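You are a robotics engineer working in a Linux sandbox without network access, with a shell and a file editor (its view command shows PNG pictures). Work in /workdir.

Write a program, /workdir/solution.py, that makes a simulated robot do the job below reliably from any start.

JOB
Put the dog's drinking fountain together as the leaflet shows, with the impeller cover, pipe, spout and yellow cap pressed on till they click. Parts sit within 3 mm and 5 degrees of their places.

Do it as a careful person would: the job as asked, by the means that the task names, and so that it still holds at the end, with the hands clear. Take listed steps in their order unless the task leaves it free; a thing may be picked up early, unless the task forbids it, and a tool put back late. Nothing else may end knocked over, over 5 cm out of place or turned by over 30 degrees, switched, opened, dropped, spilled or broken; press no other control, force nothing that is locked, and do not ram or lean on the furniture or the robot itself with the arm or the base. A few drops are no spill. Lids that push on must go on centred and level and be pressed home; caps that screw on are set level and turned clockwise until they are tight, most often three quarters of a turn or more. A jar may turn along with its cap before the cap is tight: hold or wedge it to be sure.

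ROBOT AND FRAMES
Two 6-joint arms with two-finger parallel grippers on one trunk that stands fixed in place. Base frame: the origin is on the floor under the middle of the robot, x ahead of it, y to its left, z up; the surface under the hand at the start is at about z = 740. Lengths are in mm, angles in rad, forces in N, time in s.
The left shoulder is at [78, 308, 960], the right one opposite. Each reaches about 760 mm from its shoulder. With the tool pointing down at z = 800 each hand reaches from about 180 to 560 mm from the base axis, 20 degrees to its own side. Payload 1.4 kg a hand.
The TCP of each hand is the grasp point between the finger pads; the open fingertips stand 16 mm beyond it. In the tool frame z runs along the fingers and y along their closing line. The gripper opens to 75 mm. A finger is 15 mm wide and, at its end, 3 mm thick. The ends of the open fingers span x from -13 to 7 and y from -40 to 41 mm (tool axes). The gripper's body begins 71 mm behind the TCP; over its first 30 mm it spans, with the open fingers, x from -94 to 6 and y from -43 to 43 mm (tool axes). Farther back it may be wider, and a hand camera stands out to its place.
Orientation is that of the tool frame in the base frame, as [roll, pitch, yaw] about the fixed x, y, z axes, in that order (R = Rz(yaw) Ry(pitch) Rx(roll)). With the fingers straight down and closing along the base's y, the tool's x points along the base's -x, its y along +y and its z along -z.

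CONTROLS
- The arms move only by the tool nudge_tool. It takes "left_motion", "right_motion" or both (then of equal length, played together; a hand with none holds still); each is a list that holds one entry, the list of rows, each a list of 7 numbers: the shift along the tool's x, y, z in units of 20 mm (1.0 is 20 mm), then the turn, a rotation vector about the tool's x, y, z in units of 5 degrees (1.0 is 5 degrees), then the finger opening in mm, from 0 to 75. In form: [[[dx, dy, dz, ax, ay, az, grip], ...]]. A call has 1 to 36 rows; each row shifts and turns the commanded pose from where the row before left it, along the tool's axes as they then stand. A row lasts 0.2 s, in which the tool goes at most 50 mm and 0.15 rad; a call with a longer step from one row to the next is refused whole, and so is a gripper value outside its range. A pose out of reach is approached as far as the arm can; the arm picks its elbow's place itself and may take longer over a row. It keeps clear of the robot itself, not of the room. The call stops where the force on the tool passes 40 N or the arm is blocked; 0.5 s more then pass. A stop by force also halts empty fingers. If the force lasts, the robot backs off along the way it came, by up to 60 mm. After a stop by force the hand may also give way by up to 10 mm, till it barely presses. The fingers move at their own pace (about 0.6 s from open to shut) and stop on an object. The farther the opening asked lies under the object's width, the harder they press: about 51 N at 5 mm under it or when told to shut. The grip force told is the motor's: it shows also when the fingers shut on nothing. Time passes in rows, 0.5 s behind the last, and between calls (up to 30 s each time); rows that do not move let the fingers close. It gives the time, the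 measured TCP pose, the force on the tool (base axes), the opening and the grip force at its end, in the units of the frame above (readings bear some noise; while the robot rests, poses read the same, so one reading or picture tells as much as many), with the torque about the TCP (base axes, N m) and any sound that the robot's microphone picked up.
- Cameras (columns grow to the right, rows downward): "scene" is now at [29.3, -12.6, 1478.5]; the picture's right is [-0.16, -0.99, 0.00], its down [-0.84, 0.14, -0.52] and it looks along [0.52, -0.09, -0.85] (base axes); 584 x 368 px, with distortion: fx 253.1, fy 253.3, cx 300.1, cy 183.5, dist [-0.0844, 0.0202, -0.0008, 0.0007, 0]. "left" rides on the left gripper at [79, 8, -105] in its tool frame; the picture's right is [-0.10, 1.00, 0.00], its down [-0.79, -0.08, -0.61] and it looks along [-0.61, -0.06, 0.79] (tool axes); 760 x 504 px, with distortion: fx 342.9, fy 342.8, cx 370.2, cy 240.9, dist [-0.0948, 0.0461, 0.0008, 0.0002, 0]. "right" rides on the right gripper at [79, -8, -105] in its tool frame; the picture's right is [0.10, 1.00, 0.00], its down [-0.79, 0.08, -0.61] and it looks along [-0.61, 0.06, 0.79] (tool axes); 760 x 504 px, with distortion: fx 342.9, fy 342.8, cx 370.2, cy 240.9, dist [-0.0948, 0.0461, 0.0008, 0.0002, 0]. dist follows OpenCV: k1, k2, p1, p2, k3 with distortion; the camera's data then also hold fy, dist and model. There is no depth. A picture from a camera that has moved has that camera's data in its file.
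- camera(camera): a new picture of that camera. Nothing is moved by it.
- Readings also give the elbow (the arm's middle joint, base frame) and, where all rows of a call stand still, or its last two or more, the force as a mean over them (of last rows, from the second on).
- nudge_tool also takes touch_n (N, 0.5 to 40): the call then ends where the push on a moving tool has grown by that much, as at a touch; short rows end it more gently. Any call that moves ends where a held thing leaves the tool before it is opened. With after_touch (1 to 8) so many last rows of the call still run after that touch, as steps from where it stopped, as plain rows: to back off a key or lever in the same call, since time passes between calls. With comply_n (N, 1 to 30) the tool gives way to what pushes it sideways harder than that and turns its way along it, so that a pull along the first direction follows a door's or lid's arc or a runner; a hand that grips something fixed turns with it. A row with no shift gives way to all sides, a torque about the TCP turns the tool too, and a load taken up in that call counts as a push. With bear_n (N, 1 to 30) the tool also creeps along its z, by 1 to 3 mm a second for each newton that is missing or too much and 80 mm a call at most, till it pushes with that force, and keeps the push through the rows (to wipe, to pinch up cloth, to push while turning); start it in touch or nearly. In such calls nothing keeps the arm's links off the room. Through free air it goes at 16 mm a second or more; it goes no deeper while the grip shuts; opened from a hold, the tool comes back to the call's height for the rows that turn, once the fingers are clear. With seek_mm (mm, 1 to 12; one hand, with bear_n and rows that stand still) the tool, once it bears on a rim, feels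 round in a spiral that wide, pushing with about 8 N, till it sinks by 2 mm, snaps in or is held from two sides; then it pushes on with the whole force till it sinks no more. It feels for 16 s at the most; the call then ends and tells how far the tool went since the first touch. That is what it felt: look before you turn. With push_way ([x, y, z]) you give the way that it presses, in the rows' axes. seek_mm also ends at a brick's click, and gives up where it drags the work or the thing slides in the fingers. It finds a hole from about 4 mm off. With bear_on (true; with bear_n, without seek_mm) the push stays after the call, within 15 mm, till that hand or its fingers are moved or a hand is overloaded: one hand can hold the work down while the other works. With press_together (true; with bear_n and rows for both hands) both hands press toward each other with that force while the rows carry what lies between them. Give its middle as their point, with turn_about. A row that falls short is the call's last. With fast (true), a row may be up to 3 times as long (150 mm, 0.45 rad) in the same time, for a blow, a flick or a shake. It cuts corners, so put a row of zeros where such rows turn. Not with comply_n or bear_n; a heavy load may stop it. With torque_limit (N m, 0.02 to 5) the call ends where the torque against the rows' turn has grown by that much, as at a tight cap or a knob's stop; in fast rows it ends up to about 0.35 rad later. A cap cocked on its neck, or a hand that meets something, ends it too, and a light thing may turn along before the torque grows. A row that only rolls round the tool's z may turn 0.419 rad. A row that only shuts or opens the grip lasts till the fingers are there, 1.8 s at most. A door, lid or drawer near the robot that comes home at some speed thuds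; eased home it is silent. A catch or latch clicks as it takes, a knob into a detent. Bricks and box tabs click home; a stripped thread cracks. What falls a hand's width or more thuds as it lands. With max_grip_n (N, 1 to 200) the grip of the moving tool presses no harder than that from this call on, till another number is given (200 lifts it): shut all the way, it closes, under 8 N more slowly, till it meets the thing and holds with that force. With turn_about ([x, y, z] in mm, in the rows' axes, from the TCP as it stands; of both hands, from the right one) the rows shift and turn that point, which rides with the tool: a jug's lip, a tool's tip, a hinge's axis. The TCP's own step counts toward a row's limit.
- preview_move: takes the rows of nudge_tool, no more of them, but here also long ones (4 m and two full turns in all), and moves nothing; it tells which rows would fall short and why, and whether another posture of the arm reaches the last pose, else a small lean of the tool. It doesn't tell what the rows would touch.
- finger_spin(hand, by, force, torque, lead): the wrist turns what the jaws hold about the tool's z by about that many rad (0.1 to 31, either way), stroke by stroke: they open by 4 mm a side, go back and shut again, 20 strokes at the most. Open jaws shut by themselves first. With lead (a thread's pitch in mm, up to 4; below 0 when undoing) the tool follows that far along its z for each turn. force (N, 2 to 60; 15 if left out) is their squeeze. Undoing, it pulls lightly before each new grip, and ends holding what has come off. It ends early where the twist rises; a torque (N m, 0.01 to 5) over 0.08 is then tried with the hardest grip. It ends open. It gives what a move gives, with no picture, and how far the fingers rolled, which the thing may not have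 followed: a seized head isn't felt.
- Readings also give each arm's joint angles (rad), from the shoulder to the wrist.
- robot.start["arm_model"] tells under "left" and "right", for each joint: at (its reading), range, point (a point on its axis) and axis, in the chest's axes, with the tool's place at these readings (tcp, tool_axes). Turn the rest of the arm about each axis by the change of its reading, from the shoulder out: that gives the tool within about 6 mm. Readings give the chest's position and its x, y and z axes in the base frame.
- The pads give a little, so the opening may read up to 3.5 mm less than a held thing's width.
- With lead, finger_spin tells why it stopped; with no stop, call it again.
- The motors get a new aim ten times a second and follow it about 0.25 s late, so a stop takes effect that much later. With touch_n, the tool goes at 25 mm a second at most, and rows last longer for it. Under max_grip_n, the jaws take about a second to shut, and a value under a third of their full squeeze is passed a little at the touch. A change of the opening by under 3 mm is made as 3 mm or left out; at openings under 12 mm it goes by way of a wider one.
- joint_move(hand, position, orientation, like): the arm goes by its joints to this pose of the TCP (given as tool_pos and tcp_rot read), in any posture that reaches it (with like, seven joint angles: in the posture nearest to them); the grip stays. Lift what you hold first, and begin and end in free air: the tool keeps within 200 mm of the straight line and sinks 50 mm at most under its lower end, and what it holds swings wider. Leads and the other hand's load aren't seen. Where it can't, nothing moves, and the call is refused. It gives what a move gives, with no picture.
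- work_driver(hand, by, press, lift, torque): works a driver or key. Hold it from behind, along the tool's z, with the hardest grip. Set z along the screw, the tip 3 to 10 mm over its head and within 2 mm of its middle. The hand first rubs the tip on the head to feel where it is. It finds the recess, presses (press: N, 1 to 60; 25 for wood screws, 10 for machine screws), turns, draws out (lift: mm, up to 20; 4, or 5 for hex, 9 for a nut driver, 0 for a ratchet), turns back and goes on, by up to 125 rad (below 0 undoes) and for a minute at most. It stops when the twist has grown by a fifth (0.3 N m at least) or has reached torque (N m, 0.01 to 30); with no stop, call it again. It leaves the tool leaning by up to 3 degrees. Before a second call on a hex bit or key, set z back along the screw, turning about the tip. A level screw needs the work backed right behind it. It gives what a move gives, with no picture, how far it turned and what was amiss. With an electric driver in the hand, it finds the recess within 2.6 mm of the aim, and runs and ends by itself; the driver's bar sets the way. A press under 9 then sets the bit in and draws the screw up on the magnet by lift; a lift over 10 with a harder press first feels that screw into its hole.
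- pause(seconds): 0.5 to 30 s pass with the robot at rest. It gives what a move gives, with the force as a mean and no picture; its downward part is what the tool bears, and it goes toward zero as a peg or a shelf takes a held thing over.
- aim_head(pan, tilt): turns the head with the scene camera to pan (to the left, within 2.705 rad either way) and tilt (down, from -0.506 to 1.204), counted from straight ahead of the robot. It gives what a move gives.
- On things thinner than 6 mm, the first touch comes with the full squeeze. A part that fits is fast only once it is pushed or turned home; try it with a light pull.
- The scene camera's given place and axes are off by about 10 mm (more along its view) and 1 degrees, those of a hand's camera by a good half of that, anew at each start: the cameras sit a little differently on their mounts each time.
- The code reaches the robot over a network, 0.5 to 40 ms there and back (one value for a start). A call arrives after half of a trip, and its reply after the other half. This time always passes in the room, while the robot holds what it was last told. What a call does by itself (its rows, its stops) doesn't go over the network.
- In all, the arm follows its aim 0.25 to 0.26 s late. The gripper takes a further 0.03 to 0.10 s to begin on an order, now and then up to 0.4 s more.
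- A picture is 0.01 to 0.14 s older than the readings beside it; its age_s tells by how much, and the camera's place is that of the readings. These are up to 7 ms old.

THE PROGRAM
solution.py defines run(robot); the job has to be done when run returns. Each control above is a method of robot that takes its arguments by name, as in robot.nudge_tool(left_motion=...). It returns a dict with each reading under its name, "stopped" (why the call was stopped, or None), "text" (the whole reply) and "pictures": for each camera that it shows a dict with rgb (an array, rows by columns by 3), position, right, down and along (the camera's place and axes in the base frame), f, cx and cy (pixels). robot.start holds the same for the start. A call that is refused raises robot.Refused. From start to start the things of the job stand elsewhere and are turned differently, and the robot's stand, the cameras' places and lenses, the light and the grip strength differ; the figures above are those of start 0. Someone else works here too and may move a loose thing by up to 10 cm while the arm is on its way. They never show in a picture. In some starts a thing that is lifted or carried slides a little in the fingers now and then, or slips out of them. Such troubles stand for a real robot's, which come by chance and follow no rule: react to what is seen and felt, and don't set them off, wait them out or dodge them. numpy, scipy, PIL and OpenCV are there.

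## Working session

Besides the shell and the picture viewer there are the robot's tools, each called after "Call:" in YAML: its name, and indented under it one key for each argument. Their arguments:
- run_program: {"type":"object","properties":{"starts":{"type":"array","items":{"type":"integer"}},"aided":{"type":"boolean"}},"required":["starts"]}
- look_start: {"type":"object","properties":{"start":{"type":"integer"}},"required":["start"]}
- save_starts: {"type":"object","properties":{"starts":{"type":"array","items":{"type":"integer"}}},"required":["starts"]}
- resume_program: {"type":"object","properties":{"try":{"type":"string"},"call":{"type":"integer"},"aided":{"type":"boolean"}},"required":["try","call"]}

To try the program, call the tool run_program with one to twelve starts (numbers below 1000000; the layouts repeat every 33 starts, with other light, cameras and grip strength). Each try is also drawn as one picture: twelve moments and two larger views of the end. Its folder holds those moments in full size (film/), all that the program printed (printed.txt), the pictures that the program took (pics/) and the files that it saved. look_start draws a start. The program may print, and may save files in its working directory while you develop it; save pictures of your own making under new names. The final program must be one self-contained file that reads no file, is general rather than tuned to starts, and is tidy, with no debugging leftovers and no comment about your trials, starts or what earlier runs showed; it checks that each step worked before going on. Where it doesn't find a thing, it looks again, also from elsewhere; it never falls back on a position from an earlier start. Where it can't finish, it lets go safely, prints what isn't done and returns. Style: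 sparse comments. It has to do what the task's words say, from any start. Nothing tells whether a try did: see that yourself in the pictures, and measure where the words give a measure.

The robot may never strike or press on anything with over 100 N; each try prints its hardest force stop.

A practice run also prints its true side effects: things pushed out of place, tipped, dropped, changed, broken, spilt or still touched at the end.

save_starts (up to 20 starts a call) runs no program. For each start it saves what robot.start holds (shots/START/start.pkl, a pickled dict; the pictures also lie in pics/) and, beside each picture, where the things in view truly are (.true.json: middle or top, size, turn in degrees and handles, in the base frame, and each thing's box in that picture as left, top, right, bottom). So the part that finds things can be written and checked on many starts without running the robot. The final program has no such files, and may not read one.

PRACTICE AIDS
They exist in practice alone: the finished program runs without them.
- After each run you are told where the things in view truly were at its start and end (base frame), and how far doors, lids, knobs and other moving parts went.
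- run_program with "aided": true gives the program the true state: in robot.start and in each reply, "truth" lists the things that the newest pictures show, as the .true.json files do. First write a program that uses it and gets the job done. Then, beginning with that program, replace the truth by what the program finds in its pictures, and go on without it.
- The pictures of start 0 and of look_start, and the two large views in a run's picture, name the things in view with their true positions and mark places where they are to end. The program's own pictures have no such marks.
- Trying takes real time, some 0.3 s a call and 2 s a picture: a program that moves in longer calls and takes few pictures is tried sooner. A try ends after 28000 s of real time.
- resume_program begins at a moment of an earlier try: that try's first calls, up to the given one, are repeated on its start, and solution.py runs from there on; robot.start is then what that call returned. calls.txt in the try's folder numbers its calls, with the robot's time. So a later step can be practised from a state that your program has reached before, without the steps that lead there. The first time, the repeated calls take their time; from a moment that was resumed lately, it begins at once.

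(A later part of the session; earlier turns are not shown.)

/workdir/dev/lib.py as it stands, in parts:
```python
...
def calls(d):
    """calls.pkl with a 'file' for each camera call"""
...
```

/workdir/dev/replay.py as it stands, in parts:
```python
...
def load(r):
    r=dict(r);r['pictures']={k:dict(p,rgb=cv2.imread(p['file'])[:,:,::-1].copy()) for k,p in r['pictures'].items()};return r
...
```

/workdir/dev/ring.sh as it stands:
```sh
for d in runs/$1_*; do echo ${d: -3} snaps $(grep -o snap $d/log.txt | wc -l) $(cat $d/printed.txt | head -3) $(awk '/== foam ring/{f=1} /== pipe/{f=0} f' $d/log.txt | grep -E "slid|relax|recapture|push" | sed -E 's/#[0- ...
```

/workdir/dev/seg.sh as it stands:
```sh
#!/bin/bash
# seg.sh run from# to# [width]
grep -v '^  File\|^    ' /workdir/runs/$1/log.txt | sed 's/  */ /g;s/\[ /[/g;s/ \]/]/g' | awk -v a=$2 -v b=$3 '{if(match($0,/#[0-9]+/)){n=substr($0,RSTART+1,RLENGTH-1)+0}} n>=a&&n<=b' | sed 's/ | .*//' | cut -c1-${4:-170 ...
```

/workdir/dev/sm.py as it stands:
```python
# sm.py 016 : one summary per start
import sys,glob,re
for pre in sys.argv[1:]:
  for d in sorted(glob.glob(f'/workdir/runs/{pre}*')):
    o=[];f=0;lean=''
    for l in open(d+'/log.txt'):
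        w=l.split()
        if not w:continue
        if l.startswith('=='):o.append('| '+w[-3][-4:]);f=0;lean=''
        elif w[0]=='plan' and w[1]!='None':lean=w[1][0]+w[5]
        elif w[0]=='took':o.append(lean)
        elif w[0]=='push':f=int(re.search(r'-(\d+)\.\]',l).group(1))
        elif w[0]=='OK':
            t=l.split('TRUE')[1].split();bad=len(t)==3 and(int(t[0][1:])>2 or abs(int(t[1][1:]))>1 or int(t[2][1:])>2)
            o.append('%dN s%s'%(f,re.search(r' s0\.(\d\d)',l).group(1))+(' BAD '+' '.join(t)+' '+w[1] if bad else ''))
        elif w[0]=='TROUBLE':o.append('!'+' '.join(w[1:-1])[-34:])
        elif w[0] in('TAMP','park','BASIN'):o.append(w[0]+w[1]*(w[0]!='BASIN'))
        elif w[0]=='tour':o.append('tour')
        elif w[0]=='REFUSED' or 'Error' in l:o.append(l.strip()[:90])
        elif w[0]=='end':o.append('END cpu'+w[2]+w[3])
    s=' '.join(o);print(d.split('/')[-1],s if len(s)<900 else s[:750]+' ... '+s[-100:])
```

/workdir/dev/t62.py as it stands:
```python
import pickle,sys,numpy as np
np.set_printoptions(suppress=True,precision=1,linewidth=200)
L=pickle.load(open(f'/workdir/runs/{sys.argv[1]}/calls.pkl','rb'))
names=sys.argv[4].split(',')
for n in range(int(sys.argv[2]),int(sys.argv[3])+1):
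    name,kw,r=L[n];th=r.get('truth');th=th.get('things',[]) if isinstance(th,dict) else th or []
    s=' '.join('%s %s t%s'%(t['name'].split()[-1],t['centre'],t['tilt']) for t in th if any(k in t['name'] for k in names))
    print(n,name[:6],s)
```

```bash
cd /workdir; python3 dev/sm.py 033; bash dev/ring.sh 033 | cut -c1-16 | tr '\n' ';'; echo; awk '/== yellow cap/{f=1} f' runs/033_start239/log.txt | cut -c1-200 | sed 's/ | .*//' | head -70
```

```text
033_start233 tour | otor l14 17N s52 | ller l14 12N s54 | over l14 17N s73 | ring r0 0N s88 | pipe l14 17N s77 | late l21 TAMP#212 12N s72 | lter l7 12N s77 | lter l28 12N s71 | dish r7 TAMP#319 12N s57 | pout r7 17N s69 | cap r0 17N s64 END cpu74#387
033_start234 tour | otor r14 17N s37 | ller l28 12N s73 | over l21 12N s68 | ring r7 0N s80 | pipe l28 17N s75 | late l28 0N s80 | lter l35 7N s68 | lter l21 12N s77 | dish r28 ! pose is now the measured one #287 r35 0N s64 | pout r14 17N s74 | cap r14 17N s65 END cpu76#380
033_start235 tour | otor l14 17N s32 | ller l14 12N s71 | over l7 12N s61 | ring r21 7N s84 | pipe l14 0N s76 | late l21 7N s76 | lter l21 12N s71 | lter l7 12N s69 | dish r28 ! pose is now the measured one #274 r35 !it is out of reach #312 7N s56 | pout r28 17N s77 | cap r28 TAMP#370 17N s77 END cpu77#388
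033_start236 tour | otor r14 17N s47 | ller r21 12N s64 | over l35 TAMP#103 17N s64 | ring r7 0N s89 | pipe l35 7N s72 | late l42 7N s74 | lter l0 park#224 !it has moved #238 r14 12N s77 | lter r7 12N s77 | dish r14 0N s60 | pout r0 17N s80 | cap r0 17N s73 END cpu71#386
033_start237 tour | otor r14 12N s43 | ller l35 !d pose is now the measured one #76 7N s62 | over l28 12N s64 | ring r28 0N s84 | pipe l35 7N s71 | late l35 0N s74 | lter l28 12N s71 | lter l28 12N s64 | dish r28 0N s67 | pout r14 ! pose is now the measured one #368 0N s74 | cap r14 TAMP#402 17N s72 END cpu78#417
033_start238 tour | otor r14 !d pose is now the measured one #34 l14 12N s43 | ller l105 park#81 l56 park#100 r7 12N s65 | over !it has moved #141 r0 17N s66 | ring r28 0N s81 | pipe !there is no way to take it #211 l21 7N s84 | late l21 0N s74 | lter l28 12N s77 | lter l7 12N s73 | dish !the arm was held up #364 r7 0N s62 | pout r28 17N s82 | cap r0 7N s65 END cpu95#459
033_start239 tour | otor r14 !it has moved #54 !it has moved #62 !it has moved #70 !it has moved #78 !it has moved #86 l28 17N s49 | ller r14 12N s60 | over l28 TAMP#191 17N s51 | ring r0 0N s73 | pipe l35 17N s72 | late l35 0N s75 | lter l21 12N s78 | lter r42 12N s52 | dish r14 0N s46 | pout r0 17N s68 | cap r143 park#448 r75 park#467 r0 17N s57 BAD r1 z2 t0 #505 END cpu129#506
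033_start240 tour tour | otor r14 17N s43 | ller l49 park#77 r14 park#96 r7 12N s67 | over l21 TAMP#170 17N s64 | ring !it has moved #191 r7 0N s83 | pipe l28 7N s65 | late l28 0N s71 | lter r21 12N s71 | lter l14 12N s73 | dish r28 0N s69 | pout r0 17N s71 | cap r0 TAMP#439 22N s80 END cpu109#455
033_start241 tour | otor r14 17N s37 | ller r21 12N s63 | over r28 17N s54 | ring r14 7N s86 | pipe r42 ! pose is now the measured one #160 ! pose is now the measured one #184 park#222 r14 BASIN 17N s72 | late l42 7N s74 | lter l35 12N s63 | lter r28 12N s60 | dish r14 0N s65 | pout r14 17N s74 | cap r14 17N s70 END cpu80#476
033_start242 tour | otor r14 17N s35 | ller r21 12N s58 | over r21 17N s55 | ring !it is out of reach #114 !it is out of reach #125 r20 park#140 r7 0N s79 | pipe r28 17N s76 | late l35 7N s74 | lter r14 12N s68 | lter r35 TAMP#293 12N s67 | dish r0 0N s54 | pout r14 17N s67 | cap r0 17N s65 END cpu76#405
033_start243 tour | otor l14 17N s37 | ller l21 12N s71 | over l49 TAMP#101 17N s58 | ring r7 0N s78 | pipe l21 7N s74 | late l21 0N s81 | lter l28 12N s74 | lter l7 12N s71 | dish r14 0N s57 | pout r14 17N s76 | cap r14 17N s69 END cpu74#354
033_start244 tour | otor r14 17N s46 | ller r14 12N s62 | over l35 12N s67 | ring r7 0N s87 | pipe l35 7N s75 | late l42 0N s69 | lter r28 12N s71 | lter l21 TAMP#247 12N s66 | dish r14 0N s69 | pout r14 17N s79 | cap r14 17N s73 END cpu70#352
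233 snaps 4 slid;234 snaps 4 slid;235 snaps 4 slid;236 snaps 4 slid;237 snaps 4 slid;238 snaps 4 slid;239 snaps 4 slid;240 snaps 4 slid;241 snaps 4 slid;242 snaps 4 slid;243 snaps 4 slid;244 snaps 4 slid;
== yellow cap #433 t477
 plan right cost 0.2 lean 0 seat
  look #435 t480 w33.6 cap [ 274.7 -301.3  750.1] t8.5 s0.44 true[ 0.3  1.3 -2.1] t180
 settle cap [ 275.4 -301.4  747.4] t171.3 s0.81 true[-0.4  1.4  0.6] t180
 plan right cost 3.5 lean 143 [316.1 -22.8 752.8]
  look #437 t490 w33.6 cap [ 275.7 -301.5  746.8] t168.9 s0.78 true[-0.7  1.5  1.2] t180
 settle cap [ 275.7 -301.5  746.8] t168.9 s0.78 true[-0.7  1.5  1.2] t180
 plan right cost 3.3 lean 143 [316.1 -22.8 752.8]
  look #440 t503 w33.6 cap [ 275.  -301.4  748.7] t170.3 s0.65 true[ 0.   1.4 -0.7] t180
  look #442 t504 w33.6 cap [ 274.8 -301.4  749.3] t170.4 s0.64 true[ 0.2  1.4 -1.3] t180
  look #444 t505 w33.6 cap [ 275.1 -302.9  749.8] t170.2 s0.60 true[-0.1  2.9 -1.8] t180
 took #446 t507 w20.3
  look #448 t508 w20.3 cap [ 275.4 -301.6  771. ] t170.2 s0.54 true[ 0.6  1.6 -2. ] t180
 park #448 t508 [316.1 -22.8 752.8]
  look #451 t515 w20.3 cap [322.1 -16.9 764.2] t100.4 s0.41 true[ 0.9  0.9 -1.2] t110
  slid #452 t516 F[-1.7 -1.6  4.5] miss [1.4 1.  3.1]
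  relax #453 t517 F[0.2 0.1 0.2]
 release #453 t517
  look #457 t520 w30.2 cap [326.2 -22.7 749. ] t91.0 s0.45 true[-0.2 -1.3  2. ] t90
 settle cap [326.2 -22.7 749. ] t91.0 s0.45 true[-0.2 -1.3  2. ] t90
 plan right cost 1.1 lean 75 [ 424.4 -316.   753.5]
  look #459 t522 w34.3 cap [324.7 -24.2 749.7] t90.4 s0.37 true[1.3 0.2 1.3] t90
 find cap [324.6 -23.4 747.2] t90.1 s0.41 true[ 1.4 -0.6  3.8] t90
 settle cap [325.1 -22.7 744.9] t90.0 s0.41 true[ 0.9 -1.3  6.1] t90
 plan right cost 2.3 lean 75 [ 424.4 -316.   753.5]
  look #462 t536 w34.3 cap [324.1 -24.5 749.2] t88.5 s0.46 true[1.9 0.5 1.8] t90
  look #464 t537 w34.3 cap [324.1 -24.6 749.6] t88.9 s0.42 true[1.9 0.6 1.4] t90
 took #465 t538 w20.6
  look #467 t539 w20.4 cap [325.4 -23.9 769.7] t89.4 s0.40 true[1.6 0.9 2.3] t90
 park #467 t539 [ 424.4 -316.   753.5]
  look #470 t546 w20.4 cap [ 427.9 -316.2  773. ] t26.8 s0.40 MISS1 true[-3.9  0.2  2. ] t27
 recapture cap [ 427.9 -316.2  773. ] t26.8 s0.40 MISS2 true[-3.9  0.2  2. ] t27
  slid #471 t548 F[-0.2  0.1  1.9] miss [ 0.6 -0.3  0.3]
  relax #472 t549 F[-0.5 -0.2 -1.3]
 release #472 t549
  look #476 t552 w29.5 cap [ 428.6 -316.3  758.9] t26.7 s0.40 MISS1 true[-8.6 -1.7 -1.9] t0
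 settle cap [ 421.7 -320.1  754.6] t0.8 s0.56 true[-1.7  2.1  2.4] t0
 plan right cost 3.7 lean 7 seat
  look #478 t556 w33.5 cap [ 420.6 -319.9  755.1] t0.4 s0.72 true[-0.6  1.9  1.9] t0
 settle cap [ 420.6 -319.9  755.1] t0.4 s0.72 true[-0.6  1.9  1.9] t0
 plan right cost 2.5 lean 0 seat
  look #481 t561 w33.5 cap [ 420.4 -319.9  755.4] t0.2 s0.67 true[-0.4  1.9  1.6] t0
  look #483 t562 w33.5 cap [ 420.3 -319.9  755.5] t0.5 s0.58 true[-0.3  1.9  1.5] t0
 took #484 t563 w20.9
  look #486 t564 w20.9 cap [ 422.4 -320.5  775.8] t0.3 s0.64 true[-0.4  1.5  1.2] t0
  look #488 t567 w20.9 cap [ 434.2 -141.8  920.6] t0.7 s0.59 true[-1.2  0.8  1.4] t0 seat[ 0.  -1.  36.2] relerr[-1.1 -0.1  1.8]
  look #490 t570 w20.9 cap [ 433.4 -140.3  906.2] t0.3 s0.58 true[-0.4  1.3  0.8] t0 seat[-0.8  0.6 21.7] relerr[-0.3  0.4  1.3]
  look #492 t570 w20.9 cap [ 434.4 -139.7  902.2] t0.1 s0.59 true[-0.4  1.7  0.8] t1 seat[ 0.2  1.2 17.7] relerr[-0.2  0.8  1.3]
  look #494 t572 w20.9 cap [ 433.  -141.9  893.1] t0.2 s0.59 true[-1.   0.9  0.9] t1 seat[-1.2 -1.   8.5] relerr[-0.8 -0.   1.5]
  look #496 t572 w20.9 cap [ 434.6 -141.   897.6] t0.5 s0.58 true[-0.6  1.   0.4] t1 seat[ 0.5 -0.1 13. ] relerr[-0.4  0.1  1. ]
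  slid #497 t574 F[0.8 0.5 0.7] w20.9 off[ 0.7 -0.8  0.5] tilt0.4 miss [ 0.5 -0.8  2. ]
  push [-0. -0. -7.] #498 t575 F[5.  2.6 7.6] w20.9 off[ 0.7  0.  -0.5] tilt0.3
  push [ -0.  -0. -12.] #499 t576 F[ 1.7  1.5 12.6] w20.9 off[-0.1 -0.  -1.3] tilt0.2
  push [ -0.  -0. -17.] #500 t577 F[ 0.5  0.7 15. ] w20.9 off[-0.3 -0.5 -1.8] tilt0.3
  relax #501 t578 F[4.2 1.9 3.1] w20.9 off[ 0.6 -1.1  0.2] tilt0.2
  look #502 t578 w20.9 cap [ 434.5 -141.1  884.3] t1.0 s0.64 true[-0.5  1.1  1.7] t1 seat[ 0.3 -0.  -0.4] relerr[-0.3  0.1  2.4]
 release #502 t578
  #503 {'heard': 'snap'}
  look #505 t580 w30.0 cap [ 434.1 -141.1  885. ] t0.7 s0.57 true[-0.1  1.1  1. ] t0 seat[ 0.  -0.   0.2] relerr[-0.   0.1  1.8]
 OK #505 t580 cap [ 434.1 -141.1  885. ] t0.7 s0.57 true[-0.1  1.1  1. ] t0 [ 0.  -0.   0.2] 59/93 TRUE r1 z2 t0
end cpu 129 #506 t583
```

```bash
cd /workdir && python3 dev/t62.py 033_start239 496 506 cap,spout,pipe | cut -c1-200; python3 - <<'E'
import pickle
L=pickle.load(open('/workdir/runs/033_start239/calls.pkl','rb'))
print(L[503][2]['text'][:900]); print([t for t in (L[505][2]['truth']['things'] if isinstance(L[505][2]['truth'],dict) else L[505][2]['truth']) if 'cap' in t['name']]); print(L[505][2]['truth'].keys() if isinstance(L[505][2]['truth'],dict) else '')
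E
grep -n "snap" runs/033_start239/log.txt; for d in runs/03[013]_*; do grep -B1 "snap" $d/log.txt | grep -v snap | grep -v '^--' | awk '{print $1}' | tr '\n' ' '; echo; done | sort | uniq -c | sort -rn
```

```text
496 camera pipe [434.0, -140.0, 830.0] t0 spout [434.0, -140.0, 870.0] t0 cap [434.0, -140.0, 898.0] t1
497 nudge_ pipe [434.0, -140.0, 830.0] t0 spout [434.0, -140.0, 870.0] t0 cap [434.0, -140.0, 886.0] t1
498 nudge_ pipe [434.0, -140.0, 830.0] t0 spout [434.0, -140.0, 870.0] t0 cap [434.0, -140.0, 885.0] t1
499 nudge_ pipe [434.0, -140.0, 830.0] t0 spout [434.0, -140.0, 870.0] t0 cap [434.0, -140.0, 885.0] t1
500 nudge_ pipe [434.0, -140.0, 830.0] t0 spout [434.0, -140.0, 870.0] t0 cap [434.0, -140.0, 885.0] t1
501 nudge_ pipe [434.0, -140.0, 830.0] t0 spout [434.0, -140.0, 870.0] t0 cap [434.0, -140.0, 886.0] t1
502 camera pipe [434.0, -140.0, 830.0] t0 spout [434.0, -140.0, 870.0] t0 cap [434.0, -140.0, 886.0] t1
503 nudge_ pipe [434.0, -140.0, 830.0] t0 spout [434.0, -140.0, 870.0] t0 cap [434.0, -140.0, 886.0] t0
504 nudge_ pipe [434.0, -140.0, 830.0] t0 spout [434.0, -140.0, 870.0] t0 cap [434.0, -140.0, 886.0] t0
505 camera pipe [434.0, -140.0, 830.0] t0 spout [434.0, -140.0, 870.0] t0 cap [434.0, -140.0, 886.0] t0
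506 nudge_ pipe [434.0, -140.0, 830.0] t0 spout [434.0, -140.0, 870.0] t0 cap [434.0, -140.0, 886.0] t0
time_s: 578.9
left_tool_pos: [248.5, 417.8, 984.6]
left_tcp_rot: [3.141, 0.08, -2.802]
left_ft_force: [0.4, -0.7, 0.0]
left_mean force: [0.36, 0.02, -0.22]
left_wrist_torque: [0.03, -0.03, 0.0]
left_width: 50.0
left_finger_force: 0.1
left_joint angles: [-0.532, -0.099, 0.0, 1.89, 1.272, 1.555, -0.194]
left_elbow: [55.1, 297.0, 1223.0]
right_tool_pos: [433.5, -144.1, 896.0]
right_tcp_rot: [-3.121, -0.035, -2.614]
right_ft_force: [0.1, 0.6, -1.0]
right_mean force: [1.51, 0.54, 1.04]
right_wrist_torque: [-0.01, 0.0, -0.01]
right_width: 30.0
right_finger_force: 0.0
right_joint angles: [0.417, 0.773, 0.0, 1.093, 1.307, 1.595, -0.11]
right_elbow: [247.1, -216.8, 1149.1]
right joints allow a turn about the tool's z of: [2.269, -1.92]
chest position: [-0.0, -0.0, 959.9]
chest axes: [[1.0, 0.0, 0.0], [0.0, 1.0, 0.0], [0.0, 0.0, 1.0]]
head pan, tilt: [-0.143, 1.068]
heard: snap
[{'name': 'spout cap', 'centre': [434.0, -140.0, 886.0], 'size': [22.0, 22.0, 16.0], 'yaw': 1.0, 'tilt': 0, 'foot_top_z': [878.0, 894.0]}]

151:  #203 {'heard': 'snap'}
195:  #259 {'heard': 'snap'}
325:  #428 {'heard': 'snap'}
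389:  #503 {'heard': 'snap'}
     19 push push push push 
      9 push slid push push 
      2 push 
      1 slid slid push push 
      1 slid push push push 
      1 push slid slid push 
      1 push slid push slid 
      1 push push push release 
      1 push look push push 
```

```bash
cd /workdir && bash dev/seg.sh 033_start239 44 66 170; echo -----; bash dev/seg.sh 033_start237 66 84 170; echo ----;  bash dev/seg.sh 033_start237 360 376 170; grep -h "stopped" runs/033_start237/log.txt runs/033_start238/log.txt runs/033_start241/log.txt | grep -v TROUBLE | cut -c1-200
```

```text
 push [-0. -0. -12.] #44 t81 F[-3.4 -1.7 11.4] w40.6 off[-0.8 0.8 -1.1] tilt0.1
 push [-0. -0. -17.] #45 t82 F[-1.1 -0.5 16.2] w40.6 off[-0.6 0.4 -1.6] tilt0.3
 relax #46 t83 F[-2.5 -0.5 0.9] w40.6 off[1. 0.5 -0.3] tilt0.2
 look #47 t83 w40.6 motor [438.4 -146.3 761.6] t0.2 s0.37 MISS7 true[0.6 1.3 0.4] t0 seat[1.3 0.7 -0.4] relerr[-0.2 -0.6 0.4]
 recapture motor [438.4 -146.3 761.6] t0.2 s0.37 MISS8 true[0.6 1.3 0.4] t0
 release #47 t83
 look #50 t86 w49.6 motor [438.5 -146.1 761.6] t0.2 s0.37 MISS1 true[0.5 1.1 0.4] t0 seat[1.3 0.7 -0.4] relerr[-0.2 -0.6 0.4]
 recapture motor [438.5 -146.1 761.6] t0.2 s0.37 MISS1 true[0.5 1.1 0.4] t0
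 plan right cost 0.8 lean 14 seat
 look #52 t89 w53.6 motor [438.8 -146.2 760.5] t0.7 s0.34 true[0.2 1.2 1.5] t0
 settle motor [438.8 -146.2 760.5] t0.7 s0.34 true[0.2 1.2 1.5] t0
 plan right cost 0.9 lean 14 seat
 look #54 t91 w53.6 motor [438.8 -146.2 760.5] t0.7 s0.34 MISS1 true[0.2 1.2 1.5] t0
 TROUBLE it has moved #54 t91
 look #58 t97 w53.6 motor [438.8 -146.1 760.1] t0.2 s0.44 true[0.2 1.1 1.9] t0
 settle motor [438.8 -146.1 760.1] t0.2 s0.44 true[0.2 1.1 1.9] t0
 plan right cost 1.5 lean 14 seat
 look #60 t100 w53.6 motor [438.8 -146.2 760.2] t0.2 s0.37 true[0.2 1.2 1.8] t0
 settle motor [438.8 -146.2 760.2] t0.2 s0.37 true[0.2 1.2 1.8] t0
 plan right cost 1.4 lean 14 seat
 look #62 t102 w53.6 motor [438.8 -146.2 760.3] t0.2 s0.37 MISS1 true[0.2 1.2 1.7] t0
 TROUBLE it has moved #62 t102
 look #66 t108 w53.6 motor [438.8 -146.2 760.2] t0.3 s0.46 true[0.2 1.2 1.8] t0
 settle motor [438.8 -146.2 760.2] t0.3 s0.46 true[0.2 1.2 1.8] t0
 plan right cost 2.0 lean 14 seat
-----
 look #67 t98 w20.8 impeller [484.8 -74.4 873.1] t0.4 s0.82 true[1.2 -0.6 -1.1] t1 seat[-2.3 -0.2 100.8] relerr[1.3 -0.8 -1.3]
 look #69 t100 w20.8 impeller [488.4 -74.7 804.3] t0.2 s0.66 true[1.6 0.7 -0.3] t0 seat[2.2 0.8 31.9] relerr[0.8 -0.9 -0.4]
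 look #71 t101 w20.8 impeller [487.5 -75.4 800.3] t0.4 s0.59 true[0.5 -0.6 -0.3] t0 seat[0.4 -1.2 27.9] relerr[0.6 -0.9 -0.4]
 look #73 t102 w20.8 impeller [487.1 -74.7 794.2] t0.1 s0.62 true[0.9 -0.3 -0.2] t0 seat[0.2 -0.5 21.7] relerr[0.8 -0.5 -0.2]
 slid #74 t104 F[-6.2 5. 8.7] w20.8 off[1.5 -1.1 16.7] tilt0.5 miss [1.2 -1. 18.2]
 push [-0. -0. -7.] #75 t105 F[-5.3 6.1 12.7] w20.8 off[-0.9 -2.3 15.1] tilt0.3
 #76 {'stopped': 'stopped in row 4 (left hand): the force on the tool passed its limit at 52 N (the readings are from after the stop); the commanded pose is now the measu
 TROUBLE stopped in row 4 (left hand): the force on the tool passed its limit at 52 N (the readings are from after the stop); the commanded pose is now the measured one #
 look #77 t107 w20.5 impeller [486.3 -74.9 773.5] t0.2 s0.62 true[1.7 0.9 -0.5] t2 seat[-0.3 0.8 1.] relerr[0.3 0.2 -0.5]
 release #77 t107
 look #80 t109 w29.4 impeller [486.7 -73.7 773.5] t0.2 s0.62 true[1.3 -1.3 -0.5] t0 seat[-0.3 0.8 1.] relerr[0.3 -0.8 -0.5]
 OK #80 t109 impeller [486.7 -73.7 773.5] t0.2 s0.62 true[1.3 -1.3 -0.5] t0 [-0.3 0.8 1.] 77/25 TRUE r1 z0 t0
== impeller cover #80 t109
 plan left cost 1.5 lean 28 seat
 look #84 t113 w45.5 cover [553.8 77.8 764.1] t1.1 s0.65 true[0.2 0.2 -0.1] t0
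 settle cover [553.8 77.8 764.1] t1.1 s0.65 true[0.2 0.2 -0.1] t0
 plan left cost 1.6 lean 28 seat
----
 look #360 t353 w50.5 spout [486.6 -72.2 896.2] t0.6 s0.69 true[0.4 0.2 -0.2] t1 seat[0.6 1.2 25.7] relerr[-0.3 0.7 0.1]
 look #362 t354 w50.5 spout [485.9 -72.5 890.2] t0.1 s0.66 true[1.1 -1.5 -0.2] t0 seat[-0.1 0.6 19.7] relerr[0.3 -0.9 0.1]
 look #364 t355 w50.5 spout [487.2 -72.9 887.7] t0.1 s0.66 true[0.8 -0.1 0.3] t0 seat[1.2 0.2 17.2] relerr[0. 0.6 0.6]
 look #366 t356 w50.5 spout [486. -72.5 884.9] t0.2 s0.62 true[1. -1.5 0.1] t0 seat[-0.1 0.4 14.3] relerr[0.3 -0.7 0.5]
 slid #367 t357 F[2.6 1. 5.8] w50.5 off[0.7 -1. 0.2] tilt0.1 miss [0.7 -1. 1.7]
 #368 {'stopped': 'stopped in row 1 (right hand): the force on the tool passed its limit at 40 N (the readings are from after the stop); the commanded pose is now the mea
 TROUBLE stopped in row 1 (right hand): the force on the tool passed its limit at 40 N (the readings are from after the stop); the commanded pose is now the measured one 
 look #369 t358 w50.5 spout [485.2 -72.6 872.8] t1.5 s0.74 true[-0.2 -0.4 0.2] t1 seat[-1. 0. 2.3] relerr[0.1 0.4 -2.5]
 release #369 t358
 look #372 t360 w59.7 spout [486.6 -74.4 871.1] t1.7 s0.74 true[0.4 -0.6 -1.1] t0 seat[0.2 -1.5 0.6] relerr[-0.3 1. -0.8]
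 OK #372 t360 spout [486.6 -74.4 871.1] t1.7 s0.74 true[0.4 -0.6 -1.1] t0 [0.2 -1.5 0.6] 76/95 TRUE r0 z0 t0
== yellow cap #372 t360
 plan right cost 1.5 lean 14 seat
 look #376 t364 w32.7 cap [530.8 -309.3 755.7] t0.2 s0.81 true[1.2 1.3 1.3] t0
 settle cap [530.8 -309.3 755.7] t0.2 s0.81 true[1.2 1.3 1.3] t0
 plan right cost 1.4 lean 14 seat
  #76 {'stopped': 'stopped in row 4 (left hand): the force on the tool passed its limit at 52 N (the readings are from after the stop); the commanded pose is now the measured one'}
  #368 {'stopped': 'stopped in row 1 (right hand): the force on the tool passed its limit at 40 N (the readings are from after the stop); the commanded pose is now the measured one', 'heard': 'snap'}
  #34 {'stopped': 'stopped in row 6 (right hand): the held thing left the tool; the commanded pose is now the measured one', 'heard': 'thud'}
  #160 {'stopped': 'stopped in row 4 (right hand): the arm was blocked; the commanded pose is now the measured one'}
  #184 {'stopped': 'stopped in row 4 (right hand): the arm was blocked; the commanded pose is now the measured one'}
```

```bash
cd /workdir && ls && wc -l src/* && cat dev/build.sh
```

```text
__pycache__
dev
out
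pics
runs
shots
solution.py
src
start0
  154 src/a_geo.py
  276 src/b_shapes.py
  181 src/c_vision.py
  135 src/d_arm.py
  167 src/e_world.py
  341 src/f_scene.py
  248 src/g_plan.py
  474 src/h_job.py
 1976 total
#!/bin/bash
# build.sh [final]
cd /workdir; cat src/[a-z]_*.py > solution.py; [ "$1" = final ] || cat dev/z_debug.py $EXTRA >> solution.py; python3 -m py_compile solution.py && wc -l solution.py
```

```bash
cd /workdir && cat src/h_job.py
```

```text
# ---------------------------------------------------------------- the job

class Hands:
    """Moving and looking with one hand at a time."""
    VIEWPOINTS = {'right': [(260, -160, 5), (400, -110, 5), (460, -400, 5), (270, -430, 5)],
                  'left': [(270, 130, 5), (400, 50, 12), (460, 230, 5), (270, 330, 5)]}
    TOURS = [(0, 0, 0, 0), (45, -45, -20, 0), (-20, 55, 0, .35), (60, 30, -10, -.35)]

    def __init__(self, robot):
        self.link = Link(robot)
        self.arms = {hand: Arm(self.link, hand) for hand in HANDS}
        self.scene = Scene(self.arms, robot.start['pictures'])
        self.planner = Planner(self.scene)
        self.hand, self.load, self.tours = None, None, 0

    @property
    def arm(self):
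        return self.arms[self.hand]

    @property
    def tool(self):
        return self.scene.tools[self.hand]

    def follow(self, path, step=40., free=True):
        try:
            self.arm.move(path, step, free)
        finally:
            self.tool.moved(self.arm.q)

    def slide(self, T, step=20., free=True):
        """Takes the hand straight to T."""
        d = between(self.tool.T, T)
        n = int(norm(d[:3]) / 20) + 1
        q, room = self.tool.joints(np.array([nudged(self.tool.T, d * (i + 1) / n) for i in range(n)]))
        if room[-1] < -.04:
            raise Trouble('it is out of reach')
        self.follow(list(q[room >= -.04]), step, free)

    def rise(self, by, step=14.):
        self.follow([self.planner.raised(self.hand, self.tool.T, self.tool.T[2, 3] + by * f) for f in (.5, 1)], step)

    def travel(self, T):
        """Takes the hand over everything to above T."""
        path = self.planner.route(self.hand, T, self.load)
        if not self.arm.synced:
            self.follow(path[:1])
            self.arm.sync()
        self.follow(path)

    def visit(self, X):
        self.travel(self.planner.vantage(self.hand, X))

    def withdraw(self):
        self.travel(self.planner.viewpoint(self.hand, np.array([250, np.sign(self.arm.chain.base[1]) * 420]), 245, 5))

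    def use(self, hand):
        if self.hand not in (None, hand):
            self.withdraw()
        self.hand = hand

    def shoot(self):
        return Shot(self.hand, self.link.picture(self.hand), self.arm.q, self.arm.width)

    def look(self):
        view = self.scene.view(self.shoot())
        self.scene.observe(view)
        if self.scene.basin.missed:
            self.scene.follow_basin(view)
        return view

    def tour(self):
        """Pictures of the whole table, from other places each time."""
        shots, (dx, dy, dlean, heading) = [], self.TOURS[self.tours % len(self.TOURS)]
        self.tours += 1
        for hand, points in self.VIEWPOINTS.items():
            self.use(hand)
            self.arm.grip = 0.
            for x, y, lean in points:
                self.travel(self.planner.viewpoint(hand, np.array([x + dx, y + dy]), 245, lean + dlean, heading))
                shots.append(self.shoot())
        return shots

    def catch_up(self):
        for hand, arm in self.arms.items():
            self.scene.tools[hand].moved(arm.q)

    def survey(self):
        scene, pictures = self.scene, self.link.robot.start['pictures']
        shots = [Shot(hand, pictures[hand], arm.q, arm.width) for hand, arm in self.arms.items()]
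        for _ in self.TOURS:
            shots += self.tour()
            scene.balance(shots)
            if scene.find_basin(shots):
                break
        else:
            raise Trouble('the basin is not to be seen')
        scene.find_boards(shots)
        scene.find_leaflet(shots)
        doubtful = scene.survey(shots, scene.parts, 130)
        self.catch_up()
        if doubtful:
            scene.survey(shots + self.tour(), doubtful, 130)
            self.catch_up()

    def search(self, part):
        """Looks for a lost part all over the table, and then on its seat, where it may hang askew."""
        self.scene.survey(self.tour(), [part], 400)
        self.catch_up()
        if part.local is None and part.carried:
            T = self.planner.seat(part)
            self.use(HANDS[self.tours % 2])
            self.visit(T[:3, 3])
            view = self.look()
            part.put(T, doubt(T, 2, 4, .04), self.planner.host(part))
            part.missed = 1
            self.scene.recapture(part, view, 18)
            if part.missed:
                part.parent = part.local = None
        if part.local is None:
            raise Trouble('it is not to be seen')


class Job(Hands):
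    """Picks the parts up and puts them on, checking each."""

    def inspect(self, part):
        """Looks at a loose part from near by, and makes sure how it and its neighbours rest."""
        view = self.look()
        if not self.scene.settle(part, view):
            part.local = None
            raise Trouble('it is not where it was')
        for other in self.scene.parts:
            if other.missed and other.local is not None and not other.parent and norm(other.centre - part.centre) < 200:
                self.scene.settle(other, view, other.shape.sure + .05)

    def approach(self, part):
        """Brings an open hand over a loose part; returns the move once a near look has borne it out."""
        move = self.planner.plan(part)
        for _ in range(5):
            before = part.T
            self.use(move.hand or self.planner.nearest(part))
            self.arm.grip = self.planner.opening(part.shape, 6)
            known = move.hand and not part.missed and tilt(part.T) < 40 * DEG
            above = part.T @ move.grasp if known else self.planner.vantage(self.hand, part.centre)
            self.travel(above)
            self.inspect(part)
            move = self.planner.plan(part)
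            if norm(between(before, part.T)[:3]) < 12 and move.hand in (self.hand, None):
                break
        if move.hand != self.hand:
            raise Trouble('there is no way to take it')
        if norm(between(above, part.T @ move.grasp)[3:]) > .3 or tilt(part.T) > 40 * DEG:
            self.travel(part.T @ move.grasp)
        return move

    def pick(self, part):
        """Takes a loose part up; returns the spot that it is to go to, or None for its seat."""
        move = self.approach(part)
        way = part.T[:3, 2] if tilt(part.T) < 40 * DEG else UP
        height = min(part.shape.height - part.shape.grip[1] + 8, 35) if way is not UP else part.shape.radius + 12
        above = shift(*way * height) @ part.T @ move.grasp
        part.tried[move.hand, round(move.grasp[2, 2], 2)] += 1
        self.slide(self.tool.truly(self.planner.raised(self.hand, above, above[2, 3])), 30)
        for _ in range(3):
            self.look()
            if part.missed:
                raise Trouble('it has moved')
            if norm(between(self.tool.T, part.T @ move.grasp)[:3]) < 1.5:
                break
            self.slide(part.T @ move.grasp, 12)
        if norm(between(self.tool.T, part.T @ move.grasp)[:3]) > 6:
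            raise Trouble('the hand does not get to it')
        pinches_host = part.shape.soft and self.scene.in_basin(part)
        self.grip(part, pinches_host)
        if not .55 < self.arm.width / (2 * part.shape.grip[0]) < 1.25:
            self.arm.fingers(self.planner.opening(part.shape, 6))
            raise Trouble('the fingers missed it')
        self.take(part)
        self.rise(22, 12)
        if pinches_host:
            self.grip(part)
        self.check_load()
        return move.spot

    def grip(self, part, lightly=False):
        """Shuts the fingers on a part; lightly, they leave a soft one round."""
        self.arm.fingers(self.planner.opening(part.shape, -2) * lightly, STEPS[part.shape].force)
        self.tool.moved(self.arm.q)

    def take(self, part):
        """Notes the part as held: the pads have centred it and set its axis square to the closing line."""
        shape, T = part.shape, inv(self.tool.T) @ part.T
        band = UP * np.mean(shape.grip[1:])
        at = app(T, band)
        at[1] = 0
        T = aligned(T, unit(T[:3, 2] * [1, 0, 1]))
        T = self.tool.T @ shift(*at - app(T, band)) @ T
        A = lever(T[:3, 3] - app(T, band)) @ block_diag(*[self.tool.T[:3, :3]] * 2)
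        prior = A @ np.diag([1, .5, 2, .02, .04, .01] if shape.soft else [.8, .3, .8, .01, .025, .01]) ** 2 @ A.T
        part.put(T, prior + doubt(T, 0, 0, 0, .04 * (shape is PLATE)), self.tool)
        self.load, part.carried = part, True

    def holds(self):
        return self.arm.width > self.load.shape.grip[0] * .5

    def check_load(self):
        """Makes sure that the load is still held, and how."""
        part = self.load
        if not self.holds():
            raise Trouble('it slipped from the fingers')
        view = self.look()
        if part.missed:
            part.loosen(4 * self.scene.looseness(part))
            self.scene.observe(view, [part])
        if part.missed:
            self.scene.recapture(part, view)
        if part.missed and part.shape.soft:
            raise Trouble('it is not seen in the fingers')

    def release(self, parent):
        part, self.load = self.load, None
        part.put(part.T, doubt(part.T, 1.2, 1.5, .02, .02 * (part.shape is PLATE) + .001), parent)
        self.arm.fingers(self.planner.opening(part.shape, 4))
        self.tool.moved(self.arm.q)
        self.rise(part.shape.height - part.shape.grip[1] + 6)

    def goal(self, spot):
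        """The hand's pose, by height, that brings the load over a spot or over its seat."""
        part = self.load
        grasp = self.planner.setting(self.hand, part, spot, inv(part.local))[1]
        if grasp is None:
            return None
        spin = grasp @ part.local

        def pose(height):
            return shift(0, 0, height) @ (self.planner.seat(part) if spot is None else spot) @ spin @ inv(part.local)
        return pose

    def park(self, spot=None):
        """Sets the load down on the table: on this spot if it can, else on another."""
        part = self.load
        goal = spot is not None and self.goal(spot) or self.goal(self.planner.refuge(self.hand, part))
        if not goal:
            raise Trouble('there is no way to set it down')
        self.travel(goal(25))
        self.slide(goal(14), 25)
        self.check_load()
        self.slide(goal(-2), 6, False)
        self.arm.relax()
        self.release(None)
        self.rise(50, 30)
        self.inspect(part)

    def offset(self, part):
        """How far a part is to the side of its seat, and above it."""
        d = between(self.planner.seat(part), part.T)
        return norm(d[:2]), d[2]

    def engaged(self, part):
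        (side, gap), step = self.offset(part), STEPS[part.shape]
        return side < 4.2 and -5 < gap < max(step.stroke - 2, step.short + 5) and tilt(part.T) < 15 * DEG

    def looks_home(self, part, tamps):
        side, gap = self.offset(part)
        highest = 2.5 + 1.2 * min(tamps, 2) - .7 * tilt(part.T) * part.shape.radius
        return not part.missed and side < 4 and -4.5 < gap < highest and tilt(part.T) < 4.5 * DEG

    def clicked(self, part):
        return STEPS[part.shape].clicks and self.link.snaps > 0

    def press(self, part, T, depth, most):
        """Lowers the hand to T and pushes harder and harder, till a click or this depth; stops early on a rim.

        Tells whether the part bore the whole force."""
        step, target, force, borne = STEPS[part.shape], T, 0, False
        with suppress(Trouble):
            self.slide(shift(0, 0, -1.5) @ T, 6, False)
            while True:
                *aside, left = self.tool.T[:3, 3] - T[:3, 3]
                on_rim = left > step.stroke - 2 and force > 7 or left > .6 * step.stroke and norm(aside) > 4.5
                if force >= most or self.clicked(part) or left < -depth or on_rim:
                    break
                if not self.load:
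                    target = shift(*-.5 * np.array(aside), 0) @ target
                force = max(force + 5, 7)
                self.arm.push(self.tool.joints(target)[0], -force * UP)
                self.tool.moved(self.arm.q)
            borne = force >= most and left >= -depth
            self.arm.relax()
        self.tool.moved(self.arm.q)
        host = self.planner.host(part)
        host.loosen(.1 * self.scene.looseness(host))
        return borne

    def hover(self, goal, height, extras, along):
        """Comes to this height over the seat, and so far along the line of sight, looking and correcting on the way."""
        aside = along * unit((self.load.T - self.scene.cameras[self.hand].T)[:2, 3])
        for k, extra in enumerate((*extras, 0, 0, 0)):
            self.slide(shift(*aside, 0) @ goal(height + extra), 10 if k else 25)
            self.check_load()
            if not extra and norm(between(self.planner.seat(self.load), self.load.T)[:2] - aside) < .9:
                break

    def thread(self, part, goal):
        """Lowers a part down the pipe in stages, till it is home or binds; tells if it is on the pipe."""
        top, holdups = STEPS[part.shape].stroke - 4, 0
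        while holdups < 2 and self.offset(part)[1] > 4:
            gap = self.offset(part)[1]
            if gap < top:
                self.arm.fingers(0, 5)  # lightly held, it can swing in line with the pipe
            self.press(part, goal(max(gap - 14, 0)), -5, STEPS[part.shape].push)
            part.loosen(.2 * self.scene.looseness(part))
            self.check_load()
            if self.offset(part)[1] > gap - 5:
                holdups += 1
                with suppress(Trouble):
                    self.slide(goal(self.offset(part)[1]), 6, False)
        return self.offset(part)[1] < top

    def push_on(self, part, goal):
        """Presses a part into or onto its seat; tells if it is on."""
        step = STEPS[part.shape]
        if part.shape.soft:
            self.grip(part, lightly=True)
        self.press(part, goal(step.short), 2.5 if step.tight else -3.5, step.push)
        if step.short:
            return True
        part.loosen(.2 * self.scene.looseness(part))
        self.check_load()
        return self.engaged(part) or self.clicked(part)

    def install(self):
        """Brings the load onto its seat and lets go of it there."""
        part, step = self.load, STEPS[self.load.shape]
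        goal = self.goal(None)
        if not goal:
            return self.park()
        self.travel(goal(step.stroke + 14))
        self.check_load()
        # One camera is least sure of distance, so further tries feel for the seat nearer and farther.
        for attempt, along in enumerate((0, -1.8, 1.8, 0, -3.3, 3.3)):
            goal = self.goal(None)
            if not goal or part.missed:
                break
            # Drawn far back up, a part that has caught on the pipe would lift the pump out of its seat.
            self.hover(goal, step.stroke + 3, () if attempt and step.threads else (11, 5), along)
            if self.thread(part, goal) if step.threads else self.push_on(part, goal):
                self.release(self.planner.host(part))
                return self.check_seat(part)
        self.park()

    def check_seat(self, part):
        """Sees how a part sits that was let go or pressed; one that was let go short should have dropped home."""
        short = STEPS[part.shape].short
        if short:
            T = shift(0, 0, short / 4) @ self.planner.seat(part)
            part.put(T, doubt(T, 1.5, short / 4, .03), part.parent)
        view = self.look()
        if short or part.missed:
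            self.scene.recapture(part, view, -self.offset(part)[1])

    def tamp(self, part):
        """Presses a part that is on its seat home with the fingertips; tells whether it bore the whole force."""
        move, step = self.planner.tamping(part), STEPS[part.shape]
        if move.grasp is None:
            raise Trouble('there is no way to press on it')
        self.use(move.hand)
        self.arm.grip = 2. * step.top[0]
        self.travel(aligned(part.T) @ move.grasp)
        for above in (25, 12, 5):
            self.slide(shift(0, 0, above) @ aligned(part.T) @ move.grasp, 20)
            self.look()
        borne = self.press(part, shift(0, 0, -self.offset(part)[1]) @ aligned(part.T) @ move.grasp,
                           *((9, 32) if step.clicks else (3, max(step.push, 12))))
        self.rise(20)
        part.loosen(.5 * self.scene.looseness(part))
        self.check_seat(part)
        return borne

    def recover(self, part, reason):
        """Gets the hand clear after trouble, and looks for a part that has left it."""
        if self.load and (part.missed or 'left the tool' in reason):
            self.grip(part)
        self.link.call('pause', seconds=2.)
        self.tool.moved(self.arm.q)
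        dropped = self.load and not self.holds()
        if dropped:
            self.load, xy = None, part.centre[:2]
            if self.offset(part)[0] < 10:
                T = frame(aligned(part.T)[:3, :3], self.planner.seat(part)[:3, 3] + 3 * UP)
                part.put(T, doubt(T, 2, 4, .04), self.planner.host(part))
            else:
                part.put(part.shape.resting(xy, self.scene.floor(xy)), doubt(part.T, 5, 3, .05))
            part.missed = 1
        elif self.load and STEPS[part.shape].threads and self.engaged(part):
            self.release(self.planner.host(part))
        self.rise(30)
        if not self.load:
            self.arm.grip = self.planner.opening(part.shape, 6)
        if part.local is not None and not part.parent:
            self.visit(part.centre)
            self.inspect(part)
        elif part.seated:
            self.rise(10)
            self.scene.recapture(part, self.look())

    def assemble(self, part):
        """Goes on till the part is seen in its place, and has clicked if it should."""
        reason, tamps, firm = 'it does not go home', 0, 0
        for _ in range(18):
            try:
                if part.local is None:
                    self.search(part)
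                if self.load or not part.seated:
                    spot, tamps, firm = None if self.load else self.pick(part), 0, 0
                    if spot is None and part.local[2, 2] < 0:
                        self.install()
                    else:
                        self.park(spot)
                elif self.engaged(part) and not part.missed and tamps < (3 if tilt(part.T) < 4.5 * DEG else 1):
                    tamps += 1
                    firm += self.tamp(part)
                else:
                    part.put(part.T, self.scene.looseness(part))
            except (Trouble, np.linalg.LinAlgError) as trouble:
                reason = str(trouble)
                with suppress(Trouble):
                    self.recover(part, reason)
            silent = firm >= 2 or not STEPS[part.shape].clicks
            if part.seated and (self.clicked(part) or silent and self.looks_home(part, tamps)):
                return self.accept(part)
        raise Trouble(f'{part.shape.name}: {reason}')

    def accept(self, part):
        """Notes a part as home. A click that it still owes is not credited to the next part."""
        clicks = STEPS[part.shape].clicks
        if clicks and not self.clicked(part):
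            print(f'The {part.shape.name} looks home and was pressed hard, but its click was not made out.')
        self.link.snaps = min(self.link.snaps - clicks, 0)
        T = aligned(frame(part.T[:3, :3], self.planner.seat(part)[:3, 3]))
        part.tie(T, doubt(T, .6, .4, .005, 1))

    def finish(self):
        """Lets go of whatever is still held and draws the hand back."""
        if self.load:
            with suppress(Trouble):
                self.park()
        if self.load:
            drop = self.load.T[2, 3] - self.scene.floor(self.load.centre[:2])
            with suppress(Trouble):
                self.slide(shift(0, 0, -drop) @ self.tool.T, 6, False)
            self.release(None)
        self.withdraw()

    def run(self):
        left = list(self.scene.parts)
        try:
            self.survey()
            while left:
                self.assemble(left[0])
                left.pop(0)
        except (Trouble, np.linalg.LinAlgError) as trouble:
            print(f'Stopped ({trouble}). Not put on:', ', '.join(part.shape.name for part in left))
        with suppress(Trouble):
            self.finish()
        for part in self.scene.parts:
            if part.home and part.missed > 2:
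                print(f'The {part.shape.name} was put on, but is no longer seen in its place.')


def run(robot):
    Job(robot).run()
```

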